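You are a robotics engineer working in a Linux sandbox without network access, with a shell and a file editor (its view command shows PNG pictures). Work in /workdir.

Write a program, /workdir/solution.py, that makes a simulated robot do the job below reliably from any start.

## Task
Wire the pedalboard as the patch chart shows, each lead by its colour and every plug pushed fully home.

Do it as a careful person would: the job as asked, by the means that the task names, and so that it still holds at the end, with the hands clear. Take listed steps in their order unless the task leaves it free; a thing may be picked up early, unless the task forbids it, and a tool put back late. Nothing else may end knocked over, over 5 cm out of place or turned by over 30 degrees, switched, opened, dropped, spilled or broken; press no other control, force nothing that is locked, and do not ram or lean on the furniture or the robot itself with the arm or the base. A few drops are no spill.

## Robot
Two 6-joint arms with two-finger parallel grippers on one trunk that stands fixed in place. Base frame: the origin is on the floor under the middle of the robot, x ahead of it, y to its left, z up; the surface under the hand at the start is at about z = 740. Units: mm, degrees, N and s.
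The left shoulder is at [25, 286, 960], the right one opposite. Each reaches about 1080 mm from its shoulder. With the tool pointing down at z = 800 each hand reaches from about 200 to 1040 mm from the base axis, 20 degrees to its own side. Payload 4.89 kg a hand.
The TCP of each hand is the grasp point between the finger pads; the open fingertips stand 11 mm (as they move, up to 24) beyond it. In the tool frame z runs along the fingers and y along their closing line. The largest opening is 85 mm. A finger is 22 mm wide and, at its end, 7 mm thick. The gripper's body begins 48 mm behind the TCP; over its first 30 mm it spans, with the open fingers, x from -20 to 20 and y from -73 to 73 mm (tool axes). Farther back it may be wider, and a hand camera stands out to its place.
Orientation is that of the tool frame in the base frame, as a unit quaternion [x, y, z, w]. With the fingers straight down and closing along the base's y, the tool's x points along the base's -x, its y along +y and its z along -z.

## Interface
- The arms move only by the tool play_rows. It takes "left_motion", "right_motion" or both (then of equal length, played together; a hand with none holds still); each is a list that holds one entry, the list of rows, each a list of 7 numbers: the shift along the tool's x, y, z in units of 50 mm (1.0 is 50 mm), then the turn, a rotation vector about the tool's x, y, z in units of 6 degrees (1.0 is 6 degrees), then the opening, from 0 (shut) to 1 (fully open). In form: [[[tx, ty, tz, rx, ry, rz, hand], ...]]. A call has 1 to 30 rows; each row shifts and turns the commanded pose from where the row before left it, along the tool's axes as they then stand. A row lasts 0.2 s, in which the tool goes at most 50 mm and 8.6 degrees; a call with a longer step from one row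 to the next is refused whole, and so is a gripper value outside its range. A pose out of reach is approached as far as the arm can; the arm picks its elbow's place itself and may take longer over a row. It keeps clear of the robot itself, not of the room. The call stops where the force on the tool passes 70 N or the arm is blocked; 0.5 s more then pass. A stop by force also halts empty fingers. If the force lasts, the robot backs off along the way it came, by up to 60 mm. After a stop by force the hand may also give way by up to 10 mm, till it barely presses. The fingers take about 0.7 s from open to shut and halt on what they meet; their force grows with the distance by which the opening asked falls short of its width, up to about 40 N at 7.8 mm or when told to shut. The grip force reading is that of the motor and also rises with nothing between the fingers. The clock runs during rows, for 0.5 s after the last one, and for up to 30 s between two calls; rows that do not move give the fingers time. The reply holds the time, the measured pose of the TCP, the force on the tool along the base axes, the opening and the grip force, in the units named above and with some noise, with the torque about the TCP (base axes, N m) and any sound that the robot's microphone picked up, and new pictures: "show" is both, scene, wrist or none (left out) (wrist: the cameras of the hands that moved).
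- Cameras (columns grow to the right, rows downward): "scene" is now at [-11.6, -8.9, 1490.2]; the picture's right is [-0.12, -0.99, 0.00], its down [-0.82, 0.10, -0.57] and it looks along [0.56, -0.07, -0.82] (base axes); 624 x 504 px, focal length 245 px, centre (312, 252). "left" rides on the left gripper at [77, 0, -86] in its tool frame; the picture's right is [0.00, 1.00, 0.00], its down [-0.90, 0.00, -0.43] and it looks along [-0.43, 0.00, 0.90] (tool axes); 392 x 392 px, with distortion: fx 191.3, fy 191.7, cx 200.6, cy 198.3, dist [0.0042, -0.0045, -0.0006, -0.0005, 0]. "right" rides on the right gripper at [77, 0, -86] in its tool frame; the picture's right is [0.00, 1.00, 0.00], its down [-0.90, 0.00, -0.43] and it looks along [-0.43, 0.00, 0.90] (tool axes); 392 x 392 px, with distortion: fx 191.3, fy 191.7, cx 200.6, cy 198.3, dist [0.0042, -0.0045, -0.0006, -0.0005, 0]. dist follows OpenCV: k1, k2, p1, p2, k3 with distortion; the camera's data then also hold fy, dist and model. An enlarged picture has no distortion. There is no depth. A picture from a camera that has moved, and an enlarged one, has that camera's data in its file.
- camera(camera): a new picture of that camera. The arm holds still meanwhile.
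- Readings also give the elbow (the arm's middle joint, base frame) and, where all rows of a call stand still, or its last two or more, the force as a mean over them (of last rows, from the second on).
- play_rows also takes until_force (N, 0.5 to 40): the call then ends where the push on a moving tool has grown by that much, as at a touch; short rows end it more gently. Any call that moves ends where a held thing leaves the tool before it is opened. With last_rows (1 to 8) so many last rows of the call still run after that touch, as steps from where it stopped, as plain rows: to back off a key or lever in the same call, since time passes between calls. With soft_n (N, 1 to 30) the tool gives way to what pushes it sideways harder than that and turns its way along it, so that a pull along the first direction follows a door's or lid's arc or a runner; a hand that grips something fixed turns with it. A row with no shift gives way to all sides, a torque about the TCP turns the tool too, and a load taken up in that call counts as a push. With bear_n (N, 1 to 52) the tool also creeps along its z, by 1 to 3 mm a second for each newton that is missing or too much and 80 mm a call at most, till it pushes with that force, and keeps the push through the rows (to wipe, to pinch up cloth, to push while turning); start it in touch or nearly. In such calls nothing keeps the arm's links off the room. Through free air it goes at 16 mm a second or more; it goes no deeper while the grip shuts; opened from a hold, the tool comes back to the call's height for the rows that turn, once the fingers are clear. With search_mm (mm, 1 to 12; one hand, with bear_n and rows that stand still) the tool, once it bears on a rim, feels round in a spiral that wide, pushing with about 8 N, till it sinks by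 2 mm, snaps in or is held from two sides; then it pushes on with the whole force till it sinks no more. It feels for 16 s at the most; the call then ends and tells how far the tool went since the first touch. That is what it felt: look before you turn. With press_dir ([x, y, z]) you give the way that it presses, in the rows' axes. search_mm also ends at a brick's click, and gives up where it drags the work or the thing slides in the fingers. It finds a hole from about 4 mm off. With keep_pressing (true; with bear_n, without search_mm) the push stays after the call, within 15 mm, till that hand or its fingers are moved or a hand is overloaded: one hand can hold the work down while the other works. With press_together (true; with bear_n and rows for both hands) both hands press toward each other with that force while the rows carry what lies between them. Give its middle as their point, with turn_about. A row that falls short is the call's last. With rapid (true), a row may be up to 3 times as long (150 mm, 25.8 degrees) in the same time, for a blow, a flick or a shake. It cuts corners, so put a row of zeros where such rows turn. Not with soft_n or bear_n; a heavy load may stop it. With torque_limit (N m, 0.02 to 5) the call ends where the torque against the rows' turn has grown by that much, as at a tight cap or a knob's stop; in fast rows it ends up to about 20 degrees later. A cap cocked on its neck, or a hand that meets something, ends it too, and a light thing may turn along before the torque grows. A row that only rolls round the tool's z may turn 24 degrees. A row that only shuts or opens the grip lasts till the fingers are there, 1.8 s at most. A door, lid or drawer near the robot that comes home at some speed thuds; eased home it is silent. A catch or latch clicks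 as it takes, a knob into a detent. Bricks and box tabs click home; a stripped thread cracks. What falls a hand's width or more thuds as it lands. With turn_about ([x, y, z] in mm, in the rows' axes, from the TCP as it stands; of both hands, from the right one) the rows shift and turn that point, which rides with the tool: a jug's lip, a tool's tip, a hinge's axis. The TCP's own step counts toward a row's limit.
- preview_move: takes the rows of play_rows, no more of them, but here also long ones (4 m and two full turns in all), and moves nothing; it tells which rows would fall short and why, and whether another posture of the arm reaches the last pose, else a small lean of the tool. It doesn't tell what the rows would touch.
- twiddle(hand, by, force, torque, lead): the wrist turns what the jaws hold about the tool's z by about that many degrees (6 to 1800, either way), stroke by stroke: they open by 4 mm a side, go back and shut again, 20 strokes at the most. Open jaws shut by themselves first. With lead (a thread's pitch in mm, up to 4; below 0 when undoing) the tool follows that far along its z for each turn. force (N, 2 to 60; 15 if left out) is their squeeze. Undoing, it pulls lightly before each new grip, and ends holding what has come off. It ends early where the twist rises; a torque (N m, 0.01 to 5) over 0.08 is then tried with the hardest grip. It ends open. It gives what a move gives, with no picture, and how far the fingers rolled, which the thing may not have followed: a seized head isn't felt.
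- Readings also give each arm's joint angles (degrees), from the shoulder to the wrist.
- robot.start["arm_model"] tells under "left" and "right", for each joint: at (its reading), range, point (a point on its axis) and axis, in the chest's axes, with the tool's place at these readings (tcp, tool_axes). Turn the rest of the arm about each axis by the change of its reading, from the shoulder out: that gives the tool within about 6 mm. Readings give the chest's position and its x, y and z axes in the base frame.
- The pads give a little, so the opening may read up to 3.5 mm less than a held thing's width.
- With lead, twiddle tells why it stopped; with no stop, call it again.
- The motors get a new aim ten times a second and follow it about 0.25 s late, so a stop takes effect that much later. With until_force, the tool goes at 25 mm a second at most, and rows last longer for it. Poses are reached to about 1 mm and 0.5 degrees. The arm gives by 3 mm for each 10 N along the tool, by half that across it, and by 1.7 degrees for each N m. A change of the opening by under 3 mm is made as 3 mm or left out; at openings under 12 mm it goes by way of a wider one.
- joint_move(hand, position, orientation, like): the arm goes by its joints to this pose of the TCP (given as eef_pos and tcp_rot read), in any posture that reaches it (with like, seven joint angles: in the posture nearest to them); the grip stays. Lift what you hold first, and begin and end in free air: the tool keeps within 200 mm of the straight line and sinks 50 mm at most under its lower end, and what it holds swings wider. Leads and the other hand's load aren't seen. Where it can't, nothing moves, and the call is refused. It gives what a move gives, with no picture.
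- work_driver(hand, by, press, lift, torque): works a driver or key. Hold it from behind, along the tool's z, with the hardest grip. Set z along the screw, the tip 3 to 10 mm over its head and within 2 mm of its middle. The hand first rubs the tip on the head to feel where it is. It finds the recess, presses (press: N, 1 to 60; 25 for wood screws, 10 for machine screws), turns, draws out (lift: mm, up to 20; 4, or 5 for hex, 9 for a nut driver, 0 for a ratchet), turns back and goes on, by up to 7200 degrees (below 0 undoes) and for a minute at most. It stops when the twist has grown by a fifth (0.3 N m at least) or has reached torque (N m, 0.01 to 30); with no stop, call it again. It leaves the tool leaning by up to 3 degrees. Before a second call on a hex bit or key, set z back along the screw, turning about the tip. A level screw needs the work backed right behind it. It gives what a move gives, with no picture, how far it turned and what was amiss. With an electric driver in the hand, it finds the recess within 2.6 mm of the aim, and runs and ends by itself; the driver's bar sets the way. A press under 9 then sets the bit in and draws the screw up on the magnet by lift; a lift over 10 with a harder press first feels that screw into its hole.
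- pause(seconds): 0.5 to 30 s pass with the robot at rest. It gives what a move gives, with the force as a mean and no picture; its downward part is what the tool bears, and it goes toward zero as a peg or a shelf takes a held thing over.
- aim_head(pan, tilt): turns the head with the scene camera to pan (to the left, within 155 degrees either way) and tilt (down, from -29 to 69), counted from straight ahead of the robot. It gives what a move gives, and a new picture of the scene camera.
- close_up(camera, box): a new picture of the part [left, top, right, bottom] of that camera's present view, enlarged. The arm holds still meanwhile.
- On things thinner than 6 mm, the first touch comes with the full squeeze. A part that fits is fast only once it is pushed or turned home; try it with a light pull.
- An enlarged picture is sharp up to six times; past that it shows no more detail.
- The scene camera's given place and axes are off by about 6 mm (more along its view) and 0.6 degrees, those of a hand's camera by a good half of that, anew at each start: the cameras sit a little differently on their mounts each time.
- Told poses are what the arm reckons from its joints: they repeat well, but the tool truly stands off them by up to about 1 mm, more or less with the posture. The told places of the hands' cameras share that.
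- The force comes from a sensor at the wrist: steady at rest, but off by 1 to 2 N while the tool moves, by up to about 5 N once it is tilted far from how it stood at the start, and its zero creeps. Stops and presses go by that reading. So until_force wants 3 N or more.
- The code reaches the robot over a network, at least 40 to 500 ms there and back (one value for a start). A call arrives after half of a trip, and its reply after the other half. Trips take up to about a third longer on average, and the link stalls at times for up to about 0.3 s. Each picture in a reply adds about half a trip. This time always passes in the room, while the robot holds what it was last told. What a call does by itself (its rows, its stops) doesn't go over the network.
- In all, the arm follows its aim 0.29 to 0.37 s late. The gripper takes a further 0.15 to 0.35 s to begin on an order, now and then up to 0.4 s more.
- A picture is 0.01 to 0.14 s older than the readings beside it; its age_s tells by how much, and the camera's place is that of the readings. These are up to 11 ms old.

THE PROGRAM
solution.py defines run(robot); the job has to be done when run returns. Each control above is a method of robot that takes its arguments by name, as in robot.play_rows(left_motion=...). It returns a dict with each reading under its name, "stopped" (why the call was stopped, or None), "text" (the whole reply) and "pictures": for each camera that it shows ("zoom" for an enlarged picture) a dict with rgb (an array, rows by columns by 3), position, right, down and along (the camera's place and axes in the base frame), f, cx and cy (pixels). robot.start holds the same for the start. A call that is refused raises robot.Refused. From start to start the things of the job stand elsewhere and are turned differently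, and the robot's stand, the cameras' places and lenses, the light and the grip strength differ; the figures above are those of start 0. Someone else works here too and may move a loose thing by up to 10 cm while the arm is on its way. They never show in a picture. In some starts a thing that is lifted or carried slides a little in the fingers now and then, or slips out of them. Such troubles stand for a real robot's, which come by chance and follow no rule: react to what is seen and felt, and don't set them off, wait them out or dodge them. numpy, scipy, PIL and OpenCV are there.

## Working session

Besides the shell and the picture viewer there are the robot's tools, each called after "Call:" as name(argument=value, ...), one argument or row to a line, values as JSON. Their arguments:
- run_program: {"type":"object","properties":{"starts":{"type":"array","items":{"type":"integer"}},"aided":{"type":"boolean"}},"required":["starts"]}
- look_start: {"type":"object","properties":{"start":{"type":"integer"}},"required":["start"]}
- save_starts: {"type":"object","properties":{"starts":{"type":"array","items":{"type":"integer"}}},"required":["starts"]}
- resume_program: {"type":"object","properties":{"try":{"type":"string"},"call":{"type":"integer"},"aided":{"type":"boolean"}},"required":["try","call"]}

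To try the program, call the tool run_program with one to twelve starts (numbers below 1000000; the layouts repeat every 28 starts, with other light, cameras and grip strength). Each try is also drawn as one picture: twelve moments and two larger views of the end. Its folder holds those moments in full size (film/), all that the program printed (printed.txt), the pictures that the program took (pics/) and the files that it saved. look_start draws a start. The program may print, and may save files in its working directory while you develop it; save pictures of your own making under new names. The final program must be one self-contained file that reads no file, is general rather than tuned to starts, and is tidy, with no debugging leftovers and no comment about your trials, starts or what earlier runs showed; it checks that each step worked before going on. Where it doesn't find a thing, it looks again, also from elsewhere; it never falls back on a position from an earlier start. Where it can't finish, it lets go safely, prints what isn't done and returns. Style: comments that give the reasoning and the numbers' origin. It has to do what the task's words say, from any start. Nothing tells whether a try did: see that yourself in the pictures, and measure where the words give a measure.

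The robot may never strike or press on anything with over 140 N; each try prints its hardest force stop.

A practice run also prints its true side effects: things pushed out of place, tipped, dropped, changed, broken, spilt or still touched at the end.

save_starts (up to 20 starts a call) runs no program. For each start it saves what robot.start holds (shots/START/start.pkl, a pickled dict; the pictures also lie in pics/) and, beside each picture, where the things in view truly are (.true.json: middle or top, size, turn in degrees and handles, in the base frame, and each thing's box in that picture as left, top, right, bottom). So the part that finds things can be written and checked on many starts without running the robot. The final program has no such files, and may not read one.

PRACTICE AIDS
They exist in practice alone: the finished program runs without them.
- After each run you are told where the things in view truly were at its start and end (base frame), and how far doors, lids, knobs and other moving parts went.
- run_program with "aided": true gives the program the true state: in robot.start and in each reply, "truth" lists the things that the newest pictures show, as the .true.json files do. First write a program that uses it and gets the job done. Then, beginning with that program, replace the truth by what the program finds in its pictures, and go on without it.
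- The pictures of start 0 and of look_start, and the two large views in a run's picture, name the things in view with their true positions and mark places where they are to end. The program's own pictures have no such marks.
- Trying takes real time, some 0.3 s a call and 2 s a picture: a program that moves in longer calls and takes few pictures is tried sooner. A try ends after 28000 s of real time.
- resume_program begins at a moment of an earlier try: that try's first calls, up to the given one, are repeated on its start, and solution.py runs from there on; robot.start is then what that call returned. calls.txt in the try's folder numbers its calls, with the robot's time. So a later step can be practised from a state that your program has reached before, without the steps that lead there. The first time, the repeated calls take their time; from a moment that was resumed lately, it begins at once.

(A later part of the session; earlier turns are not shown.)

```bash
cd /workdir/dev; cat parts/20_board.py parts/40_leads.py parts/45_close.py
```

```text
# ---------------------------------------------------------------- the pedalboard

class Board:
    """The row of jacks: its middle, and the heading in which the plugs go in."""

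    # Five boxes 95 mm apart, each with two jacks 38 mm apart, 44 mm over the bench.
    BOXES = 95. * np.arange(-2, 3)
    JACKS = np.ravel(BOXES[:, None] + [-19., 19.])
    JACK_HEIGHT = 44.

    def __init__(self, middle, heading):
        self.middle, self.heading = np.array(middle, float), heading
        self.inward, self.right = along(heading), along(heading - 90.)

    def at(self, right, inward=0., up=0.):
        return self.middle + right * self.right + inward * self.inward + up * UP

    def jack(self, number):
        return self.at(self.JACKS[number])

    def local(self, points):
        return (points - self.middle) @ np.column_stack([self.right, self.inward, UP])

    def room_at(self, points):
        """Level distance to the board, which is 490 x 150 mm and begins 3 mm before the jacks."""
        beyond = np.abs(self.local(points)[..., :2] - [0., 72.]) - [245., 75.]
        return np.linalg.norm(np.maximum(beyond, 0.), axis=-1)


def box_colour(rgb):
    """Which box has this paint; the chart's tabs are printed in the same colours."""
    hue, saturation, _ = hsv_of(np.median(rgb.reshape(-1, 3), axis=0)[None, None])[:, 0, 0]
    if saturation < 0.22:
        return 'grey'
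    return min(BOX_HUES, key=lambda name: abs(wrap(hue - BOX_HUES[name])))


def rough_board(view, bench):
    """The board from the head's picture, to some 30 mm: the big pink and light blue patches at
    the height of the pedals' tops lie a whole number of boxes apart."""
    step = 3.
    points = grid(np.array([1400., 700., bench + 66.]), along(-90.), along(180.),
                  np.arange(0., 1400., step), np.arange(0., 1100., step))
    hue, saturation, value = hsv_of(view.sample(points))
    patches = []
    for name in ('pink', 'blue'):
        mask = (abs(wrap(hue - BOX_HUES[name])) < 15.) & (saturation > 0.3) & (value > 0.12)
        # Closing bridges the label and the knobs. A pedal then covers 6000 to 14000 mm2.
        mask = cv2.morphologyEx(mask.astype(np.uint8), cv2.MORPH_CLOSE, np.ones((9, 9)))
        patches.append([points[blob[:, 1], blob[:, 0]].mean(axis=0)
                        for blob in blobs(mask, 5000. / step ** 2) if len(blob) * step ** 2 < 20000.])
    for pink, blue in itertools.product(*patches):
        # The blue pedal stands in the middle, the pink one two places to its left. The patches
        # take in the front faces too, so their middles lie only 45 mm behind the jacks.
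        if abs(np.linalg.norm(blue - pink) - 190.) < 25.:
            heading = heading_of(blue - pink) + 90.
            return Board(np.r_[blue[:2], bench + Board.JACK_HEIGHT] - 45. * along(heading), heading)
    return None


def find_holes(view, board, left, right, height):
    """Pixels of the jacks in a strip of the board's front: dark 7.5 mm holes in 14 mm nuts."""
    step = 0.4
    points = grid(board.middle, board.right, UP, np.arange(left, right, step), np.arange(-height, height, step))
    light = view.sample(points).mean(axis=2)
    x, y = np.meshgrid(*[np.arange(-17, 18) * step] * 2)
    radius, sector = np.hypot(x, y), np.floor(np.degrees(np.arctan2(y, x)) / 45.) % 8

    def mean_over(mask):
        return cv2.filter2D(light, -1, mask / mask.sum(), borderType=cv2.BORDER_CONSTANT)

    hole = mean_over(radius < 2.8)
    nut = np.array([mean_over((radius > 4.5) & (radius < 6.6) & (sector == k)) for k in range(8)])
    # Letters and knobs are dark too, but not light all the way round.
    ringed = (nut.min(axis=0) - hole) / (nut.mean(axis=0) + 0.05)
    contrast = cv2.GaussianBlur(nut.mean(axis=0) - mean_over(radius < 3.7), (0, 0), 1.)
    pixels = []
    for row, column in np.argwhere((contrast == cv2.dilate(contrast, np.ones((21, 21)))) & (ringed > 0.22)):
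        near = (slice(max(row - 5, 0), row + 6), slice(max(column - 5, 0), column + 6))
        weight = np.maximum(contrast[near] - 0.7 * contrast[row, column], 0.)
        pixels.append(view.project(np.tensordot(weight, points[near], 2) / weight.sum()))
    return pixels


def match_jacks(view, board, pixels):
    """Number the holes by the placing of the row that explains most of them; it must lie within
    half a box of the expected one, as the row repeats. Returns the board and {jack: pixel}."""
    best = board, {}
    if not pixels:
        return best
    points = view.on_plane(pixels, board.middle, UP)
    trials = [(point, board.heading) for point in points]
    trials += [(a, heading_of(b - a) + 90.) for a, b in itertools.permutations(points, 2)
               if abs(wrap(heading_of(b - a) + 90. - board.heading)) < 10.]
    least = np.inf
    for (point, heading), offset in itertools.product(trials, Board.JACKS):
        trial = Board(point - offset * along(heading - 90.), heading)
        if abs(board.local(trial.middle)[0]) > 46. or abs(board.local(trial.middle)[1]) > 60.:
            continue
        misses = np.linalg.norm(trial.at(Board.JACKS[:, None])[:, None] - points, axis=2)
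        # A wrong height stretches the row by a few per cent; of equals the nearest placing wins.
        cost = np.minimum(misses.min(axis=1), 8.).sum() + 0.02 * np.linalg.norm(trial.middle - board.middle)
        if cost < least:
            least = cost
            best = trial, {k: pixels[row.argmin()] for k, row in enumerate(misses) if row.min() < 6.}
    return best


def fit_board(sightings, board, mount, fit_mount):
    """The board's pose, and if asked the hand camera's true seat on its mount, from holes seen
    in several views: [(view, {jack: pixel})]. Returns both and the mean miss in mm."""
    # The seat is off by about 3 mm and 0.35 degrees; a sighting is good to about 0.4 mm.
    slack = np.r_[30., 30., 3., 3., np.array([3., 3., 3., .35, .35, .35]) * (1. if fit_mount else 1e-3)]

    def unpack(x):
        x = x * slack
        return Board(board.middle + x[:3], board.heading + x[3]), mount + x[4:]

    def misses(x):
        trial, seat = unpack(x)
        rows = []
        for view, holes in sightings:
            view.remount(seat)
            for number, pixel in holes.items():
                jack = trial.jack(number)
                rows.append((view.project(jack) - pixel) * np.linalg.norm(jack - view.place) / view.f)
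        return np.concatenate(rows)

    fit = least_squares(lambda x: np.r_[misses(x) / 0.4, x], np.zeros(10), loss='soft_l1', f_scale=2.)
    return *unpack(fit.x), float(np.abs(misses(fit.x)).mean())


def word_length(rgb):
    """Width over height of the one word on an evenly coloured patch: it grows with the number of
    letters, whatever their size."""
    light = rgb.mean(axis=2)
    paper = np.median(np.r_[light[0], light[-1], light[:, 0], light[:, -1]])
    ink = np.abs(light - paper)
    spans = []
    for profile in (ink.max(axis=0), np.percentile(ink, 85, axis=1)):
        spans.append(np.ptp(np.flatnonzero(profile >= 0.5 * np.percentile(profile, 90))) + 1)
    return spans[0] / spans[1]


def name_jacks(sightings, board):
    """{(box colour, 'short' or 'long'): jack}. Of a box's two words the short one is IN or SEND,
    the long one OUT or RETURN. None if the pictures leave a doubt."""
    names, step = {}, 0.25
    for box, offset in enumerate(Board.BOXES):
        views = [view for view, holes in sightings if 2 * box in holes and 2 * box + 1 in holes]
        if not views:
            return None

        def front(right, half_width, bottom, top):
            points = grid(board.at(right), board.right, UP,
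                          np.arange(-half_width, half_width, step), np.arange(bottom, top, step))
            return np.mean([view.sample(points) for view in views], axis=0)

        colour = box_colour(front(offset, 8., -10., 5.))
        # The words stand 10 to 19 mm over the jacks, each in its half of the 70 mm front.
        lengths = [word_length(front(offset + side * 17., 16.5, 8.5, 19.5)) for side in (-1., 1.)]
        if max(lengths) < 1.1 * min(lengths):
            return None
        names[colour, 'short'], names[colour, 'long'] = 2 * box + np.argsort(lengths)
    return names if len(names) == len(Board.JACKS) else None


# ---------------------------------------------------------------- the leads

class Plug:
    """A plug on the mat: the middle of its barrel, and the heading of its pin."""

    # From the barrel's middle: the barrel is 26 x 14 mm, the pin ends 42 ahead, the boot 24 behind.
    RADIUS, SHOULDER, TIP, BOOT = 7., 13., 42., -24.

    def __init__(self, colour, middle, heading, score=1.):
        self.colour, self.middle, self.heading, self.score = colour, middle, heading, score

    def at(self, ahead, left=0., up=0.):
        return self.middle + np.multiply.outer(ahead, along(self.heading)) \
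            + np.multiply.outer(left, along(self.heading + 90.)) + np.multiply.outer(up, UP)

    def room_at(self, points):
        """Level distance to the plug's outline, below zero inside it."""
        ahead, left = ((points - self.middle) @ along(self.heading + turn) for turn in (0., 90.))
        room = np.inf
        for back, front, radius in ((-self.SHOULDER, self.SHOULDER, self.RADIUS), (self.BOOT, self.TIP, 3.5)):
            beyond = np.array([np.maximum(back - ahead, ahead - front), np.abs(left) - radius])
            room = np.minimum(room, np.hypot(*np.maximum(beyond, 0.)) + np.minimum(beyond.max(axis=0), 0.))
        return room


def patch(aheads, lefts):
    """Points (ahead, left) that fill a rectangle."""
    return np.array(list(itertools.product(aheads, lefts)), float)


def paint_masks(rgb, mat_value):
    """Where each lead's colour is. Hue and saturation don't change with shading."""
    hue, saturation, value = hsv_of(rgb)
    misses = np.abs(wrap(hue - np.array(list(LEAD_HUES.values()))[:, None, None]))
    vivid = (saturation > 0.45) & (misses.min(axis=0) < 17.) & (value > 0.5 * mat_value)
    masks = {colour: vivid & (misses.argmin(axis=0) == k) for k, colour in enumerate(LEAD_HUES)}
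    masks['white'] = (saturation < 0.2) & (value > 1.35 * mat_value)
    return masks


class TopView:
    """A picture of the mat, redrawn from above at 1 mm a pixel at the height of a lying plug."""

    def __init__(self, view, board, middle, half_width, half_depth, bench):
        self.view, self.board = view, board
        middle = np.r_[middle[:2], bench + Plug.RADIUS]
        self.points = grid(middle, board.right, -board.inward,
                           np.arange(-half_width, half_width), np.arange(-half_depth, half_depth))
        self.rgb = view.sample(self.points)
        self.seen = view.sample(self.points, np.ones(view.rgb.shape[:2], np.float32)) > 0.99
        hue, saturation, value = hsv_of(self.rgb)
        # The mat is green. Its brightness, smoothed over 40 mm, is the measure for light and dark.
        green = self.seen & (hue > 85.) & (hue < 185.) & (saturation > 0.1) & (saturation < 0.5)
        weight = green.astype(np.float32) + 1e-3
        typical = np.median(value[green]) if green.any() else 0.4
        mat_value = cv2.blur(np.where(green, value, typical).astype(np.float32) * weight, (81, 81)) \
            / cv2.blur(weight, (81, 81))
        self.paint = {colour: mask & self.seen for colour, mask in paint_masks(self.rgb, mat_value).items()}
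        self.dark = np.clip(2. * (0.85 - value / mat_value), 0., 1.) * self.seen
        self.mat = green & (value > 0.4 * mat_value) & (value < 1.35 * mat_value)
        # The floor and the pedals have the leads' colours too. Plugs are sought on the bench only:
        # there, closing over 30 mm leaves mat, and the board doesn't hide it.
        bench = cv2.morphologyEx(self.mat.astype(np.uint8), cv2.MORPH_OPEN, np.ones((5, 5)))
        bench = cv2.morphologyEx(bench, cv2.MORPH_CLOSE, np.ones((71, 71)))
        corners = [board.at(*corner) for corner in itertools.product((-245., 245.), (-3., 147.), (-44., -17.))]
        corners += [board.at(*corner) for corner in itertools.product((-228., 228.), (0., 130.), (36.,))]
        self.bench = (bench > 0) & ~self.shade(np.array(corners))

    def pixels(self, points):
        """Where points appear; those that stand higher do so farther from the camera."""
        rays, corner = points - self.view.place, self.points[0, 0] - self.view.place
        return (rays * corner[2] / rays[..., 2:] - corner) @ np.column_stack([self.board.right, -self.board.inward])

    def shade(self, corners):
        """The pixels that a convex body with these corners covers."""
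        hull = cv2.convexHull(np.round(self.pixels(corners)).astype(np.int32))
        return cv2.fillConvexPoly(np.zeros(self.seen.shape, np.uint8), hull, 1) > 0

    def sample(self, image, points):
        pixels = self.pixels(points).astype(np.float32)
        found = cv2.remap(image.astype(np.float32), pixels.reshape(-1, pixels.shape[-2], 2), None, cv2.INTER_LINEAR)
        return found.reshape(pixels.shape[:-1])

    def plugs(self, colour):
        """The plugs of this colour, best first: a thick patch of paint with a black boot and the
        cable at one end. Other leads may hide some of it."""
        paint = cv2.GaussianBlur(self.paint[colour].astype(np.float32), (0, 0), 0.8)
        others = np.any([mask for name, mask in self.paint.items() if name != colour], axis=0)
        parts = [(paint, patch(np.arange(-12., 13., 2.), np.arange(-6., 7., 2.)), 1.),
                 (others, patch(np.arange(-12., 13., 2.), np.arange(-6., 7., 2.)), 0.3),
                 (paint, patch(np.arange(-12., 13., 3.), (-9., -8., 8., 9.)), -0.4),
                 (paint, patch((-16., -14.5, 14.5, 16.), np.arange(-6., 7., 2.)), -0.4),
                 (self.dark, patch(np.arange(-22., -14., 2.), (-2., 0., 2.)), 0.3),
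                 (paint, patch(np.arange(-34., -25., 2.), (-1., 1.)), 0.15),
                 (paint, patch(np.arange(18., 40., 3.), (-1., 1.)), -0.3),
                 (self.mat, patch(np.arange(16., 40., 2.), (-2., 0., 2.)), -0.15)]

        def best_near(middle, heading, shifts, turns):
            poses = np.array(list(itertools.product(shifts, shifts, turns)))
            middles = middle + np.c_[poses[:, :2], np.zeros(len(poses))]
            ahead, left = (np.array([along(heading + turn + side) for turn in poses[:, 2]]) for side in (0., 90.))
            score = sum(weight * self.sample(image, middles[:, None] + spots[:, :1] * ahead[:, None]
                                             + spots[:, 1:] * left[:, None]).mean(axis=1)
                        for image, spots, weight in parts)
            k = score.argmax()
            return middles[k], heading + poses[k, 2], score[k]

        # A cable is 5 mm thick and fills little of a blur that a barrel fills.
        thick = cv2.GaussianBlur(paint, (0, 0), 5.)
        found = []
        peaks = (thick == cv2.dilate(thick, np.ones((11, 11)))) & (thick > 0.48) & (thick < 0.99) & self.bench
        for row, column in np.argwhere(peaks):
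            middle, heading, _ = best_near(self.points[row, column], 0., (-6., -3., 0., 3., 6.), np.arange(0., 360., 15.))
            middle, heading, _ = best_near(middle, heading, np.arange(-3., 4.), np.arange(-9., 10., 3.))
            found.append(Plug(colour, *best_near(middle, heading, np.arange(-0.8, 0.9, 0.4), np.arange(-2., 3.))))
        plugs = []
        for plug in sorted(found, key=lambda plug: -plug.score):
            if plug.score > 0.6 and all(other.room_at(plug.at(np.array([-10., 10.]))).min() > 4. for other in plugs):
                plugs.append(plug)
        return plugs


def plug_shift(view, plug, reach=9.):
    """Find a plug close to its supposed place, seen from behind and above, by the contrast across
    its outline. Returns how far ahead its rear end and its shoulder are seen, and how far to the
    left; None if no plug of that colour is there."""
    ahead = along(plug.heading)
    left = np.cross(view.place - plug.middle, ahead)
    left /= np.linalg.norm(left)
    axes = np.array([ahead, left, np.cross(ahead, left)])

    def ring(station, radius, angles):
        """Points round the plug's axis, on both sides; angle 0 faces the camera."""
        angles = np.radians(np.r_[angles, np.negative(angles)])
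        return np.column_stack([np.full_like(angles, station), radius * np.sin(angles), radius * np.cos(angles)])

    def colours(spots, shifts):
        return view.sample(plug.middle + (shifts[:, None] + spots) @ axes)

    def contrast(outer, inner, shifts):
        """Relative to the brightness, so that it counts the same in the hand's shadow."""
        outer, inner = colours(outer, shifts), colours(inner, shifts)
        return (outer - inner) / (outer.max(axis=2) + inner.max(axis=2) + 0.1)[..., None]

    # The black boot is 8 mm thick at the barrel and 6 at its end; all round it is lighter.
    boot = [np.vstack([ring(-plug.SHOULDER, 4. + side, np.arange(5., 90., 10.)), ring(-17., 3.6 + side, [90.]),
                       ring(-19., 3.4 + side, [90.]), ring(-21., 3.3 + side, [90.]),
                       ring(plug.BOOT - side * 1.5, 2.8, [10., 30.])]) for side in (0.9, -0.9)]
    shifts = np.array(list(itertools.product(np.arange(-reach, reach, 0.25), np.arange(-4., 4.1, 0.25), [0.])))
    score = contrast(*boot, shifts).max(axis=2).mean(axis=1)
    weight = np.maximum(score - 0.9 * score.max(), 0.)
    if score.max() < 0.2:
        return None
    rear = weight @ shifts / weight.sum()
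    barrel = colours(np.vstack([ring(station, 7., [10., 25.]) for station in np.arange(-11., 10., 2.)]), rear[None])
    if paint_masks(barrel, 0.3 * np.median(barrel.max(axis=2)))[plug.colour].mean() < 0.4:
        return None

    shoulder = [ring(plug.SHOULDER + side, 7., np.arange(5., 60., 7.)) for side in (1., -1.)]
    shifts = rear + np.outer(np.arange(-6., 6., 0.1), [1., 0., 0.])
    score = np.sqrt(np.linalg.norm(contrast(*shoulder, shifts), axis=2)).mean(axis=1)
    weight = np.maximum(score - 0.9 * score.max(), 0.)
    return np.array([rear[0], weight @ shifts[:, 0] / weight.sum(), rear[1]])
```

```bash
cd /workdir/dev; cat parts/50_grasp.py parts/60_job.py; cat traced.py debug.py
```

```text
# ---------------------------------------------------------------- planning a grasp

# A finger is 22 mm wide, 7 mm thick at its end and 14 mm higher up. Nearly shut, the fingers
# touch the bench when the TCP is 24.7 mm over it.
FINGER_WIDTH, FINGER_END, FINGER_THICK, FINGER_REACH = 22., 7., 14., 24.7


def tool_pose(tips, heading, lean):
    """The tool's pose that has the middle of the fingertips at this point."""
    return tips - FINGER_REACH * tool_axes(heading, lean)[:, 2], heading, lean


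def tips_on(plug, lean):
    """Where the fingertips take a lying plug: their lowest corner 1 mm over the mat, and their
    front 4 mm behind the barrel's shoulder, which is to go right up to the jack."""
    cosine, sine = np.cos(np.radians(lean)), np.sin(np.radians(lean))
    return plug.at(plug.SHOULDER - 4. - FINGER_WIDTH / 2. * cosine, 0., 1. + FINGER_WIDTH / 2. * sine - plug.RADIUS)


def hand_points(tips, heading, lean, sideways, heights):
    """Points of the hand, across the fingers' width, at these distances from the fingertips."""
    x, y, z = tool_axes(heading, lean).T
    spots = np.array(list(itertools.product(np.linspace(-0.5, 0.5, 7) * FINGER_WIDTH, sideways, heights)))
    return tips + spots @ np.array([x, y, -z])


class Grasp:
    """How to get the fingers down on both sides of a plug.

    The cables of plugged leads arch over the mat. One that is caught between the fingers would be
    carried along, so where one is near, the fingers come down shut beside it, slide to just over
    the barrel, and push it away as they open."""

    def __init__(self, top, plug, lean, neighbours, raised):
        self.plug, self.lean = plug, lean
        self.tips = tips_on(plug, lean)
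        own = plug.room_at(top.points) < 2.5
        others = np.min([np.full(own.shape, np.inf)] + [other.room_at(top.points) for other in neighbours], axis=0)
        # A cable runs on straight for some way behind its boot.
        stub = top.shade(plug.at(np.array([-20., -20., -60., -60.]), np.array([-5., 5., -12., 12.])))
        cables = np.any([top.paint[colour] & ~((own | stub) & (colour == plug.colour))
                         for colour in top.paint], axis=0) & (others > 2.5)
        arches = cables & np.any([top.paint[colour] for colour in raised] + [np.zeros_like(own)], axis=0)
        arch_room = room_around(arches)

        # Pins mirror the mat, so other plugs count by their outlines rather than by their looks.
        things = cv2.morphologyEx((~top.mat & ~own & (others > 2.5)).astype(np.uint8), cv2.MORPH_OPEN, np.ones((3, 3)))
        room = np.minimum(room_around((things > 0) & (arch_room > 3.)), others)
        faces, self.room = [], np.inf
        for side in (1., -1.):
            # 5 mm beside the barrel is plenty; with less room the finger goes into the middle of it.
            plays = np.arange(5., -1.6, -0.5)
            rooms = [min(play, top.sample(room, hand_points(
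                self.tips, plug.heading, lean, side * (plug.RADIUS + play + np.linspace(0., FINGER_END, 4)), [4.])).min())
                for play in plays]
            faces.append(plug.RADIUS + plays[np.argmax(rooms)])
            self.room = min(self.room, max(rooms))
        self.opening, self.aside = sum(faces), (faces[0] - faces[1]) / 2. * along(plug.heading + 90.)

        def arch_room_at(tips, half_width, heights):
            sideways = np.linspace(-half_width, half_width, 13)
            return top.sample(arch_room, hand_points(tips, plug.heading, lean, sideways, heights)).min()

        self.entry = None
        if arch_room_at(self.tips + self.aside, self.opening / 2. + FINGER_END, np.arange(12., 55., 7.)) < 3.:
            shifts = [plug.at(ahead, left) - plug.middle
                      for ahead, left in itertools.product(np.arange(-30., 31., 6.), np.arange(-30., 31., 2.))]
            self.entry = max(shifts, key=lambda shift: min(arch_room_at(
                self.tips + shift, FINGER_END, np.arange(12., 55., 7.)), 4.) - 0.05 * np.linalg.norm(shift))


def room_around(mask):
    """Distance from the mask in pixels, below zero inside it."""
    outside, inside = (cv2.distanceTransform(part.astype(np.uint8), cv2.DIST_L2, 5) for part in (~mask, mask))
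    return np.minimum(np.where(mask, 0.5 - inside, outside - 0.5), 1000.)


# ---------------------------------------------------------------- the job

class Setback(Exception):
    """A step didn't work; the hand lets go, and the job goes on from a new look."""


class Stuck(Exception):
    """The job can't go on."""


class Wiring:
    def __init__(self, robot):
        self.robot = robot
        self.arm = Arm(robot, 'right')
        self.head, self.eye = Camera(robot, 'scene'), HandCamera(robot, self.arm)
        self.bench = 740.       # as the task says; feel_bench measures it
        self.board = None
        self.wanted = {}        # jack: colour of its lead
        self.plugged = set()
        self.setbacks = []      # the colour of each try that failed

    # ---- moving and looking

    def travel(self, tcp, heading, lean, **options):
        """Go to a pose high over the bench, or as near to it as the arm reaches."""
        while not self.arm.reaches(tcp, heading, lean) and np.hypot(*(tcp - self.arm.base)[:2]) > 500.:
            tcp = tcp - 10. * along(heading_of(tcp - self.arm.base))
        if not self.arm.go((tcp, heading, lean), **options):
            raise Stuck(f'the arm was stopped on its way: {self.arm.reply["stopped"]}')

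    def pan_head(self, pan, tilt):
        self.head.whole = View(self.robot.aim_head(pan=pan, tilt=tilt)['pictures']['scene'])

    def find_board_roughly(self):
        for pan, tilt, zoom in ((3., 40., 1.7), (3., 40., 1.), (25., 45., 1.3), (-20., 45., 1.3), (0., 55., 1.)):
            self.pan_head(pan, tilt)
            board = rough_board(self.head.picture(self.head.whole.middle, zoom), self.bench)
            if board is not None:
                return board
        raise Stuck('the pedalboard was not found')

    def sight_jacks(self, board, right, turn, slope, distance, lean):
        """Look at the row of jacks from a place given by its bearing from a point of the row."""
        target, heading = board.at(right), board.heading + turn
        back = np.sin(np.radians(slope)) * UP - np.cos(np.radians(slope)) * along(heading)
        self.travel(*self.eye.pose_at(target + distance * back, heading, lean))
        view = self.eye.look(target, 1.9)
        board, holes = match_jacks(view, board, find_holes(view, board, -290., 290., 45.))
        return board, (view, holes)

    def measure_board(self):
        """Find the jacks and read their names. Seen from well different sides, the same holes also
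        tell how the hand's camera truly sits on its mount."""
        for higher in (0., 8., -6.):
            board, sightings = self.find_board_roughly(), []
            self.travel(board.at(0., -180., 260.), board.heading, 0.)
            for right, turn, slope, distance, lean in ((-110., 0., 45., 290., 20.), (110., 0., 45., 290., 20.),
                                                       (60., 35., 55., 230., 10.), (-60., -35., 55., 230., 10.),
                                                       (0., 0., 30., 260., 40.)):
                board, sighting = self.sight_jacks(board, right, turn, slope + higher, distance, lean)
                sightings.append(sighting)
            if len({jack for _, holes in sightings for jack in holes}) < len(Board.JACKS):
                continue
            board, mount, miss = fit_board(sightings, board, np.zeros(6), True)
            names = name_jacks(sightings, board)
            if miss < 0.6 and names is not None:
                self.board, self.eye.mount = board, mount
                return names
        raise Stuck('the jacks were not all found and named')

    def read_patch(self, names):
        """The chart stands behind the board. Two pictures of it must read alike."""
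        readings = []
        for up, right, zoom in itertools.product((165., 230., 100.), (-30., 80., -140.), (4., 3.2)):
            chart = read_chart(self.head.look(self.board.at(right, 260., up), zoom))
            if chart is not None:
                wanted = {int(names[end]): colour for colour, ends in chart.items() for end in ends}
                if wanted in readings:
                    self.wanted = wanted
                    return
                readings.append(wanted)
        raise Stuck('the patch chart could not be read')

    def survey(self, right=0., inward=-178., height=380.):
        """The mat before the board from above."""
        place = self.board.at(right, inward, height - Board.JACK_HEIGHT)
        self.travel(*self.eye.pose_at(place, self.board.heading, 0.))
        view = self.eye.picture(self.eye.whole.middle, 1.)
        return TopView(view, self.board, self.board.at(0., -120.), 400, 240, self.bench)

    def feel_bench(self):
        """The plugs are taken 1 mm over the mat, so its height is felt, on its barest spot."""
        top = self.survey()
        room = room_around(~top.mat)
        room[(self.board.room_at(top.points) < 70.) | (np.abs(self.board.local(top.points)[..., 0]) > 200.)] = 0.
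        spot = top.points[np.unravel_index(room.argmax(), room.shape)] - Plug.RADIUS * UP
        self.travel(*tool_pose(spot + 60. * UP, self.board.heading, 0.), opening=14.)
        self.arm.go(tool_pose(spot + 10. * UP, self.board.heading, 0.), guard=4.)
        if self.arm.go(tool_pose(spot - 12. * UP, self.board.heading, 0.), speed=4., guard=3.):
            raise Stuck('the bench was not felt where it was seen')
        self.bench = self.arm.tcp[2] - FINGER_REACH
        self.rise()

    def rise(self, height=120.):
        """Draw the fingers out along their length, till their tips are this high over the bench."""
        pointing = self.arm.aim_axes[:, 2]
        way = (self.bench + height - self.arm.aim[2]) / pointing[2] - FINGER_REACH
        if way < 0.:
            self.arm.shift(way * pointing, speed=120.)

    # ---- choosing

    def open_jacks(self, colour):
        return [jack for jack in sorted(self.wanted) if self.wanted[jack] == colour and jack not in self.plugged]

    def loose_plugs(self, top):
        """The plugs on the mat; those that are in their jacks show over it too."""
        seated = [top.pixels(self.board.at(Board.JACKS[jack], -13.)) for jack in self.plugged]
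        plugs = []
        for colour in top.paint:
            if self.open_jacks(colour):
                plugs += [plug for plug in top.plugs(colour) if all(
                    np.linalg.norm(top.pixels(plug.middle) - pixel) > 10. for pixel in seated)][:len(self.open_jacks(colour))]
        return plugs

    def choose(self, plugs):
        """The next (plug, jack). A lead is finished before the next is begun. Leads with short
        ways go first, so that the long ones are laid over the rest; and of a lead the nearer jack,
        so that its other plug stays where it lies. The left plug takes the left jack, which keeps
        the stiff cable from curling."""
        jobs = []
        for colour in {plug.colour for plug in plugs}:
            own = sorted((plug for plug in plugs if plug.colour == colour), key=lambda plug: self.board.local(plug.middle)[0])
            jacks = self.open_jacks(colour)
            pairs = list(zip(own, jacks) if len(own) == len(jacks) else itertools.product(own, jacks))
            ways = [np.linalg.norm(plug.middle - self.board.jack(jack)) for plug, jack in pairs]
            for pair, way in zip(pairs, ways):
                jobs.append(((self.setbacks.count(colour) // 2, len(jacks), max(ways), way), pair))
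        return min(jobs, key=lambda job: job[0])[1]

    def lean_for(self, plug, jack):
        """The least lean with which the arm reaches the plug and its jack, or None."""
        for lean in np.arange(0., 31., 5.):
            tips = tips_on(plug, lean)
            seat = self.board.at(Board.JACKS[jack], -8.)
            if all(self.arm.reaches(*tool_pose(point + up * UP, heading, lean)) for point, heading, up in (
                    (tips, plug.heading, 0.), (tips, plug.heading, 90.), (seat, self.board.heading, 0.))):
                return lean
        return None

    # ---- one plug

    def plan_grasp(self, plug, lean):
        """Look at the plug again from where the hand will come down."""
        for _ in range(3):
            tcp, heading, lean = tool_pose(tips_on(plug, lean), plug.heading, lean)
            self.travel(tcp - 150. * tool_axes(heading, lean)[:, 2], heading, lean, opening=24.)
            top = TopView(self.eye.look(plug.at(-15.), 1.8), self.board, plug.middle, 110, 110, self.bench)
            plugs = self.loose_plugs(top)
            own = [other for other in plugs if other.colour == plug.colour]
            if not own:
                break
            before, plug = plug, min(own, key=lambda other: np.linalg.norm(other.middle - plug.middle))
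            if np.linalg.norm(plug.middle - before.middle) < 10. and abs(wrap(plug.heading - before.heading)) < 15.:
                plugs.remove(plug)
                return Grasp(top, plug, lean, plugs, {self.wanted[jack] for jack in self.plugged})
        raise Setback('the plug is no longer where it was')

    def feel(self, *poses, guard, speed=200., what):
        if not self.arm.go(*poses, guard=guard, speed=speed):
            raise Setback(f'stopped {what}')

    def take(self, grasp):
        """Grip the plug. Returns where the fingertips are from the barrel's middle (ahead, up)."""
        plug, arm = grasp.plug, self.arm
        back = -tool_axes(plug.heading, grasp.lean)[:, 2]

        def pose(shift, over):
            return tool_pose(grasp.tips + shift + over * back / back[2], plug.heading, grasp.lean)

        if grasp.entry is None:
            arm.go(pose(grasp.aside, 60.), opening=grasp.opening)
            self.feel(pose(grasp.aside, 18.), guard=5., what='over the plug')
        else:
            arm.go(pose(grasp.entry, 75.), opening=0.)
            self.feel(pose(grasp.entry, 16.), pose(grasp.aside, 16.), guard=8., what='between the cables')
            arm.grip(grasp.opening)
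        self.feel(pose(grasp.aside, 0.), speed=10., guard=5., what='beside the plug')
        if np.linalg.norm(grasp.aside) > 1.:
            arm.go(pose(0., 0.), speed=15.)
        arm.grip(0.)
        if abs(arm.gap - 13.7) > 1.6:
            raise Setback(f'the fingers shut to {arm.gap} mm')
        offset = arm.tcp + FINGER_REACH * arm.axes[:, 2] - plug.middle
        return offset @ along(plug.heading), offset[2]

    def held_plug(self, colour, hold):
        heading = self.arm.heading
        tips = self.arm.tcp + FINGER_REACH * self.arm.axes[:, 2]
        return Plug(colour, tips - hold[0] * along(heading) - hold[1] * UP, heading)

    def plug_in(self, plug, jack):
        arm, board, colour = self.arm, self.board, plug.colour
        lean = self.lean_for(plug, jack)
        if lean is None:
            raise Setback('out of reach')
        grasp = self.plan_grasp(plug, lean)
        hold = self.take(grasp)
        held = self.held_plug(colour, hold)
        first = barrel_shift(self.eye.look(held.at(15.), 2.8), held)
        if first is None:
            raise Setback('no plug between the fingers')
        hold = hold[0] - first[:2].mean(), hold[1]
        hole = np.r_[board.jack(jack)[:2], self.bench + Board.JACK_HEIGHT]

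        def pose(depth, up=0.):
            """The pin's tip this deep in the jack."""
            return tool_pose(hole + (depth - Plug.TIP + hold[0]) * board.inward + (hold[1] + up) * UP, board.heading, lean)

        lifted = arm.aim + 80. * UP, arm.heading, lean
        self.feel(lifted, pose(-25., 43.), pose(-12.), guard=7., what='with the plug in hand')
        held = self.held_plug(colour, hold)
        view = self.eye.look(held.at(20.), 2.8)
        second = barrel_shift(view, held)
        if second is None:
            raise Setback('the plug has left the fingers')
        near = Board(board.jack(jack), board.heading)
        holes = [view.on_plane(pixel, near.middle, UP) for pixel in find_holes(view, near, -16., 16., 16.)]
        if not holes:
            raise Setback('the jack is not to be seen')
        seen = near.local(min(holes, key=lambda point: np.linalg.norm(point - near.middle)))
        hole = hole + (seen[0] + second[2]) * board.right
        note('jack', jack, 'hold', hold, 'first', first, 'second', second, 'seen', seen)
        arm.go(pose(-4.), speed=30.)
        rest = arm.force
        self.feel(pose(9.), speed=6., guard=8., what='at the rim of the jack')
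        arm.go(pose(38.), speed=8., guard=26.)
        snapped = 'snap' in arm.reply['text']
        depth = (arm.tcp - pose(0.)[0]) @ board.inward
        push = (rest - arm.force) @ board.inward
        note('snap', snapped, 'depth', depth, 'push', push)
        arm.shift((arm.tcp - arm.aim) * (push > 3.), speed=20.)
        arm.grip(26.)
        if not snapped:
            raise Setback('no snap')
        self.plugged.add(jack)
        self.rise()

    def let_go(self):
        self.arm.take_measured()
        if self.arm.gap < 20. and self.arm.gap > 3.:
            self.arm.shift(UP * (self.bench + FINGER_REACH + 4. - self.arm.aim[2]), guard=4.)
            self.arm.grip(26.)
        self.rise()

    def work(self):
        # The left hand isn't needed; both leave the head's view of the bench.
        Arm(self.robot, 'left').go((np.array([330., 430., 1080.]), 0., 0.))
        self.travel(np.array([400., -430., 1080.]), 0., 0.)
        names = self.measure_board()
        self.travel(np.array([400., -430., 1080.]), 0., 0.)
        self.read_patch(names)
        self.feel_bench()
        while len(self.plugged) < len(self.wanted) and len(self.setbacks) < 5:
            plugs = self.loose_plugs(self.survey())
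            if not plugs:
                raise Stuck('no loose plug is to be seen')
            plug, jack = self.choose(plugs)
            try:
                self.plug_in(plug, jack)
            except Setback as setback:
                print(f'{plug.colour} plug: {setback}')
                self.setbacks.append(plug.colour)
                self.let_go()
        self.survey()


def run(robot):
    wiring = Wiring(robot)
    try:
        wiring.work()
    except Stuck as stuck:
        print(f'Stopped: {stuck}.')
    print('plugged', len(wiring.plugged))
TRACED = ['measure_board','feel_bench','loose_plugs','choose','plan_grasp','take']


# ======== practice logging (not part of the final program)
import pickle as _pk, sys as _sys, traceback as _tb, time as _time
np.set_printoptions(suppress=True, precision=1, linewidth=200)
_LOG, _TXT, _T = [], open('log.txt', 'w'), [0.]
def _fmt(x):
    if isinstance(x, (float, np.floating)): return '%.1f' % x
    if isinstance(x, (tuple, list)): return '(' + ' '.join(map(_fmt, x)) + ')'
    if isinstance(x, Plug): return '%s@%s/%.0f/%.2f' % (x.colour, _W[0].board.local(x.middle)[:2].round(), wrap(x.heading - _W[0].board.heading), x.score)
    if isinstance(x, Grasp): return 'Grasp(%s lean %.0f room %.1f open %.1f aside %.1f entry %s)' % (_fmt(x.plug), x.lean, x.room, x.opening, np.linalg.norm(x.aside), None if x.entry is None else x.entry.round())
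    if isinstance(x, (TopView, View, Board)): return type(x).__name__
    return str(x)
def note(*a):
    _TXT.write('%6.1f #%d ' % (_T[0], len(_LOG)) + ' '.join(map(_fmt, a)) + '\n'); _TXT.flush()
_print = print
def print(*a):
    note('PRINT', *a); _print(*a)
_W = []
def _trace(cls, name):
    f = getattr(cls, name)
    def g(self, *a, **k):
        if not _W: _W.append(self)
        r = f(self, *a, **k); note(name, *a, '->', r); return r
    setattr(cls, name, g)
for _n in TRACED:
    if hasattr(Wiring, _n): _trace(Wiring, _n)
class _Proxy:
    def __init__(s, robot): s.r, s.start, s.Refused = robot, robot.start, robot.Refused
    def __getattr__(s, name):
        def call(**k):
            r = getattr(s.r, name)(**k); _T[0] = r.get('t', _T[0])
            fr, where = _sys._getframe(1), []
            while fr and fr.f_code.co_name != 'run':
                if fr.f_code.co_name not in ('g', 'play', '<lambda>'): where.append('%s:%d' % (fr.f_code.co_name, fr.f_lineno))
                fr = fr.f_back
            w = _W[0] if _W else None
            keep = {a: b for a, b in r.items() if not a.startswith('left')}
            if 'zoom' in r.get('pictures', {}):
                z = dict(r['pictures']['zoom']); z['rgb'] = cv2.imencode('.png', z['rgb'])[1]; keep['pictures'] = {'zoom': z}
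            else: keep['pictures'] = {}
            _LOG.append(dict(name=name, args=k, where=where, reply=keep, state=w and w.board and (w.board.middle, w.board.heading, w.eye.mount, w.bench, set(w.plugged))))
            if name == 'play_rows' and 'right_motion' in k:
                extra = [l[:70] for l in r['text'].split('\n') if l.startswith(('heard', 'stopped'))]
                p = np.array(r['right_eef_pos'])
                note('   ', '<'.join(where[:3]), w.board.local(p) if w and w.board else p, 'F', np.array(r['right_wrist_force']) @ (np.column_stack([w.board.right, w.board.inward, UP]) if w and w.board else np.eye(3)), 'gap', r['right_finger_gap'], *extra)
            return r
        return call
_run = run
def run(robot):
    try: _run(_Proxy(robot))
    except Exception: note(_tb.format_exc()); _print(_tb.format_exc()[-600:])
    finally:
        note('cpu', _time.process_time()); _pk.dump(_LOG, open('log.pkl', 'wb'))
```

```bash
cd /workdir/dev; cat view.py load.py t_hand.py; ls runs/ | tail -20; ls runs/009_start0; ls shots | head -40
```

```text
# view.py RUNDIR kind [first last]   kind: survey | hover | hand | all
exec(open("/workdir/dev/load.py").read())
def pics(d):
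    L=pickle.load(open(d+'/log.pkl','rb'))
    for i,e in enumerate(L):
        if 'right_eef_pos' in e['reply']: last=e['reply']
        else: e['reply']={**last,**e['reply']}
        z=e['reply']['pictures'].get('zoom')
        if z is None or not e['state']: continue
        z=dict(z); z['rgb']=cv2.imdecode(z['rgb'],1)
        mid,hd,mount,bench,plugged=e['state']
        yield i+1,[w.split(':')[0] for w in e['where']],View(z,mount),Board(mid,hd),bench,plugged,e
def label(im,t):
    im=np.ascontiguousarray((np.clip(im,0,1)*255).astype('u1')); cv2.putText(im,t,(3,14),0,.5,(255,0,255),1); return im/255.
if __name__=='__main__':
    out=[]; kind=sys.argv[1]
    for spec in sys.argv[2:]:
      d,*rng=spec.split(':'); d='/workdir/runs/'+d.replace('_','_start'); lo,hi=(map(int,rng) if rng else (0,9999))
      for i,w,v,b,bench,plugged,e in pics(d):
        if not lo<=i<=hi: continue
        k='survey' if 'survey' in w else 'hover' if ('plan_grasp' in w or 'look_closely' in w) else 'head' if v.rgb.shape[1]>400 else 'hand'
        if k!=kind and kind!='all' or k=='head': continue
        if k=='survey': im=v.sample(grid(b.at(0,0,-37),b.right,-b.inward,np.arange(-380,380,1.6),np.arange(-70,340,1.6)))
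        else: im=cv2.resize(v.rgb[::-1,::-1],None,fx=.8,fy=.8,interpolation=cv2.INTER_AREA) if 0 else cv2.resize(v.rgb[::-1],None,fx=.8,fy=.8,interpolation=cv2.INTER_AREA)[:,::-1]
        out.append(label(im,'%s #%d'%(d.split('start')[-1],i)))
    n=4 if kind in('survey','all') else 6
    show('/workdir/dev/t.png',[out[i:i+n] for i in range(0,len(out),n)])
import glob, pickle, os, sys, time
for _f in sorted(glob.glob('/workdir/dev/parts/*.py')): exec(compile(open(_f).read(),_f,'exec'))
np.set_printoptions(suppress=True,linewidth=200,precision=2)
def show(name,rows):
    rows=[np.hstack([np.pad(i,((0,max(j.shape[0] for j in r)-i.shape[0]),(0,2),(0,0))) for i in r]) for r in rows]
    W=max(r.shape[1] for r in rows)
    cv2.imwrite(name,(np.clip(np.vstack([np.pad(r,((0,2),(0,W-r.shape[1]),(0,0))) for r in rows]),0,1)*255).astype('u1')[:,:,::-1])
exec(open("view.py").read().split("if __name__")[0])
from scipy.spatial.transform import Rotation as Ro
out=[]
for d in sys.argv[1:]:
    d='/workdir/runs/'+d.replace('_','_start'); print(d)
    for i,w,v,b,bench,plugged,e in pics(d):
        if 'survey' in w or 'plan_grasp' in w or 'look_closely' in w or v.rgb.shape[1]>400: continue
        r=e['reply']; tcp=np.array(r['right_eef_pos']); R=Ro.from_quat(r['right_tcp_rot']).as_matrix(); hd=heading_of(R[:,1])-90
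        tips=tcp+24.7*R[:,2]; lean=np.degrees(np.arctan2(R[:,2]@along(hd),-R[2,2]))
        tr=min([t for t in r['truth'] if 'plug' in t['name']],key=lambda t:np.linalg.norm(t['centre']-tips),default=None)
        if tr is None: print(i,'none'); continue
        p=Plug(tr['name'].split()[0],np.array(tr['centre'])-9*along(hd),hd); true=p.middle.copy()
        if tips[2]<760: up=bench+7-tips[2]
        p.middle=tips+2*along(hd)+up*UP
        s=plug_shift(v,p)
        print(i,p.colour,'lean %.0f'%lean,'tilt',tr['tilt'],'true',np.array([(true-p.middle)@x for x in (along(hd),along(hd+90),UP)]).round(1),'seen',None if s is None else (s.round(1),round(s[1]-s[0],1)))
002_start1
004_start0
005_start0
006_start0
007_start0
008_start12
008_start15
008_start16
008_start18
008_start22
008_start6
008_start8
008_start9
009_start0
009_start1
009_start3
009_start8
calls.txt
film
film.png
log.pkl
log.txt
pics
printed.txt
solution.py
0
1
10
11
12
13
14
15
16
17
18
19
2
20
21
22
23
24
25
26
27
3
4
5
6
7
8
9
```

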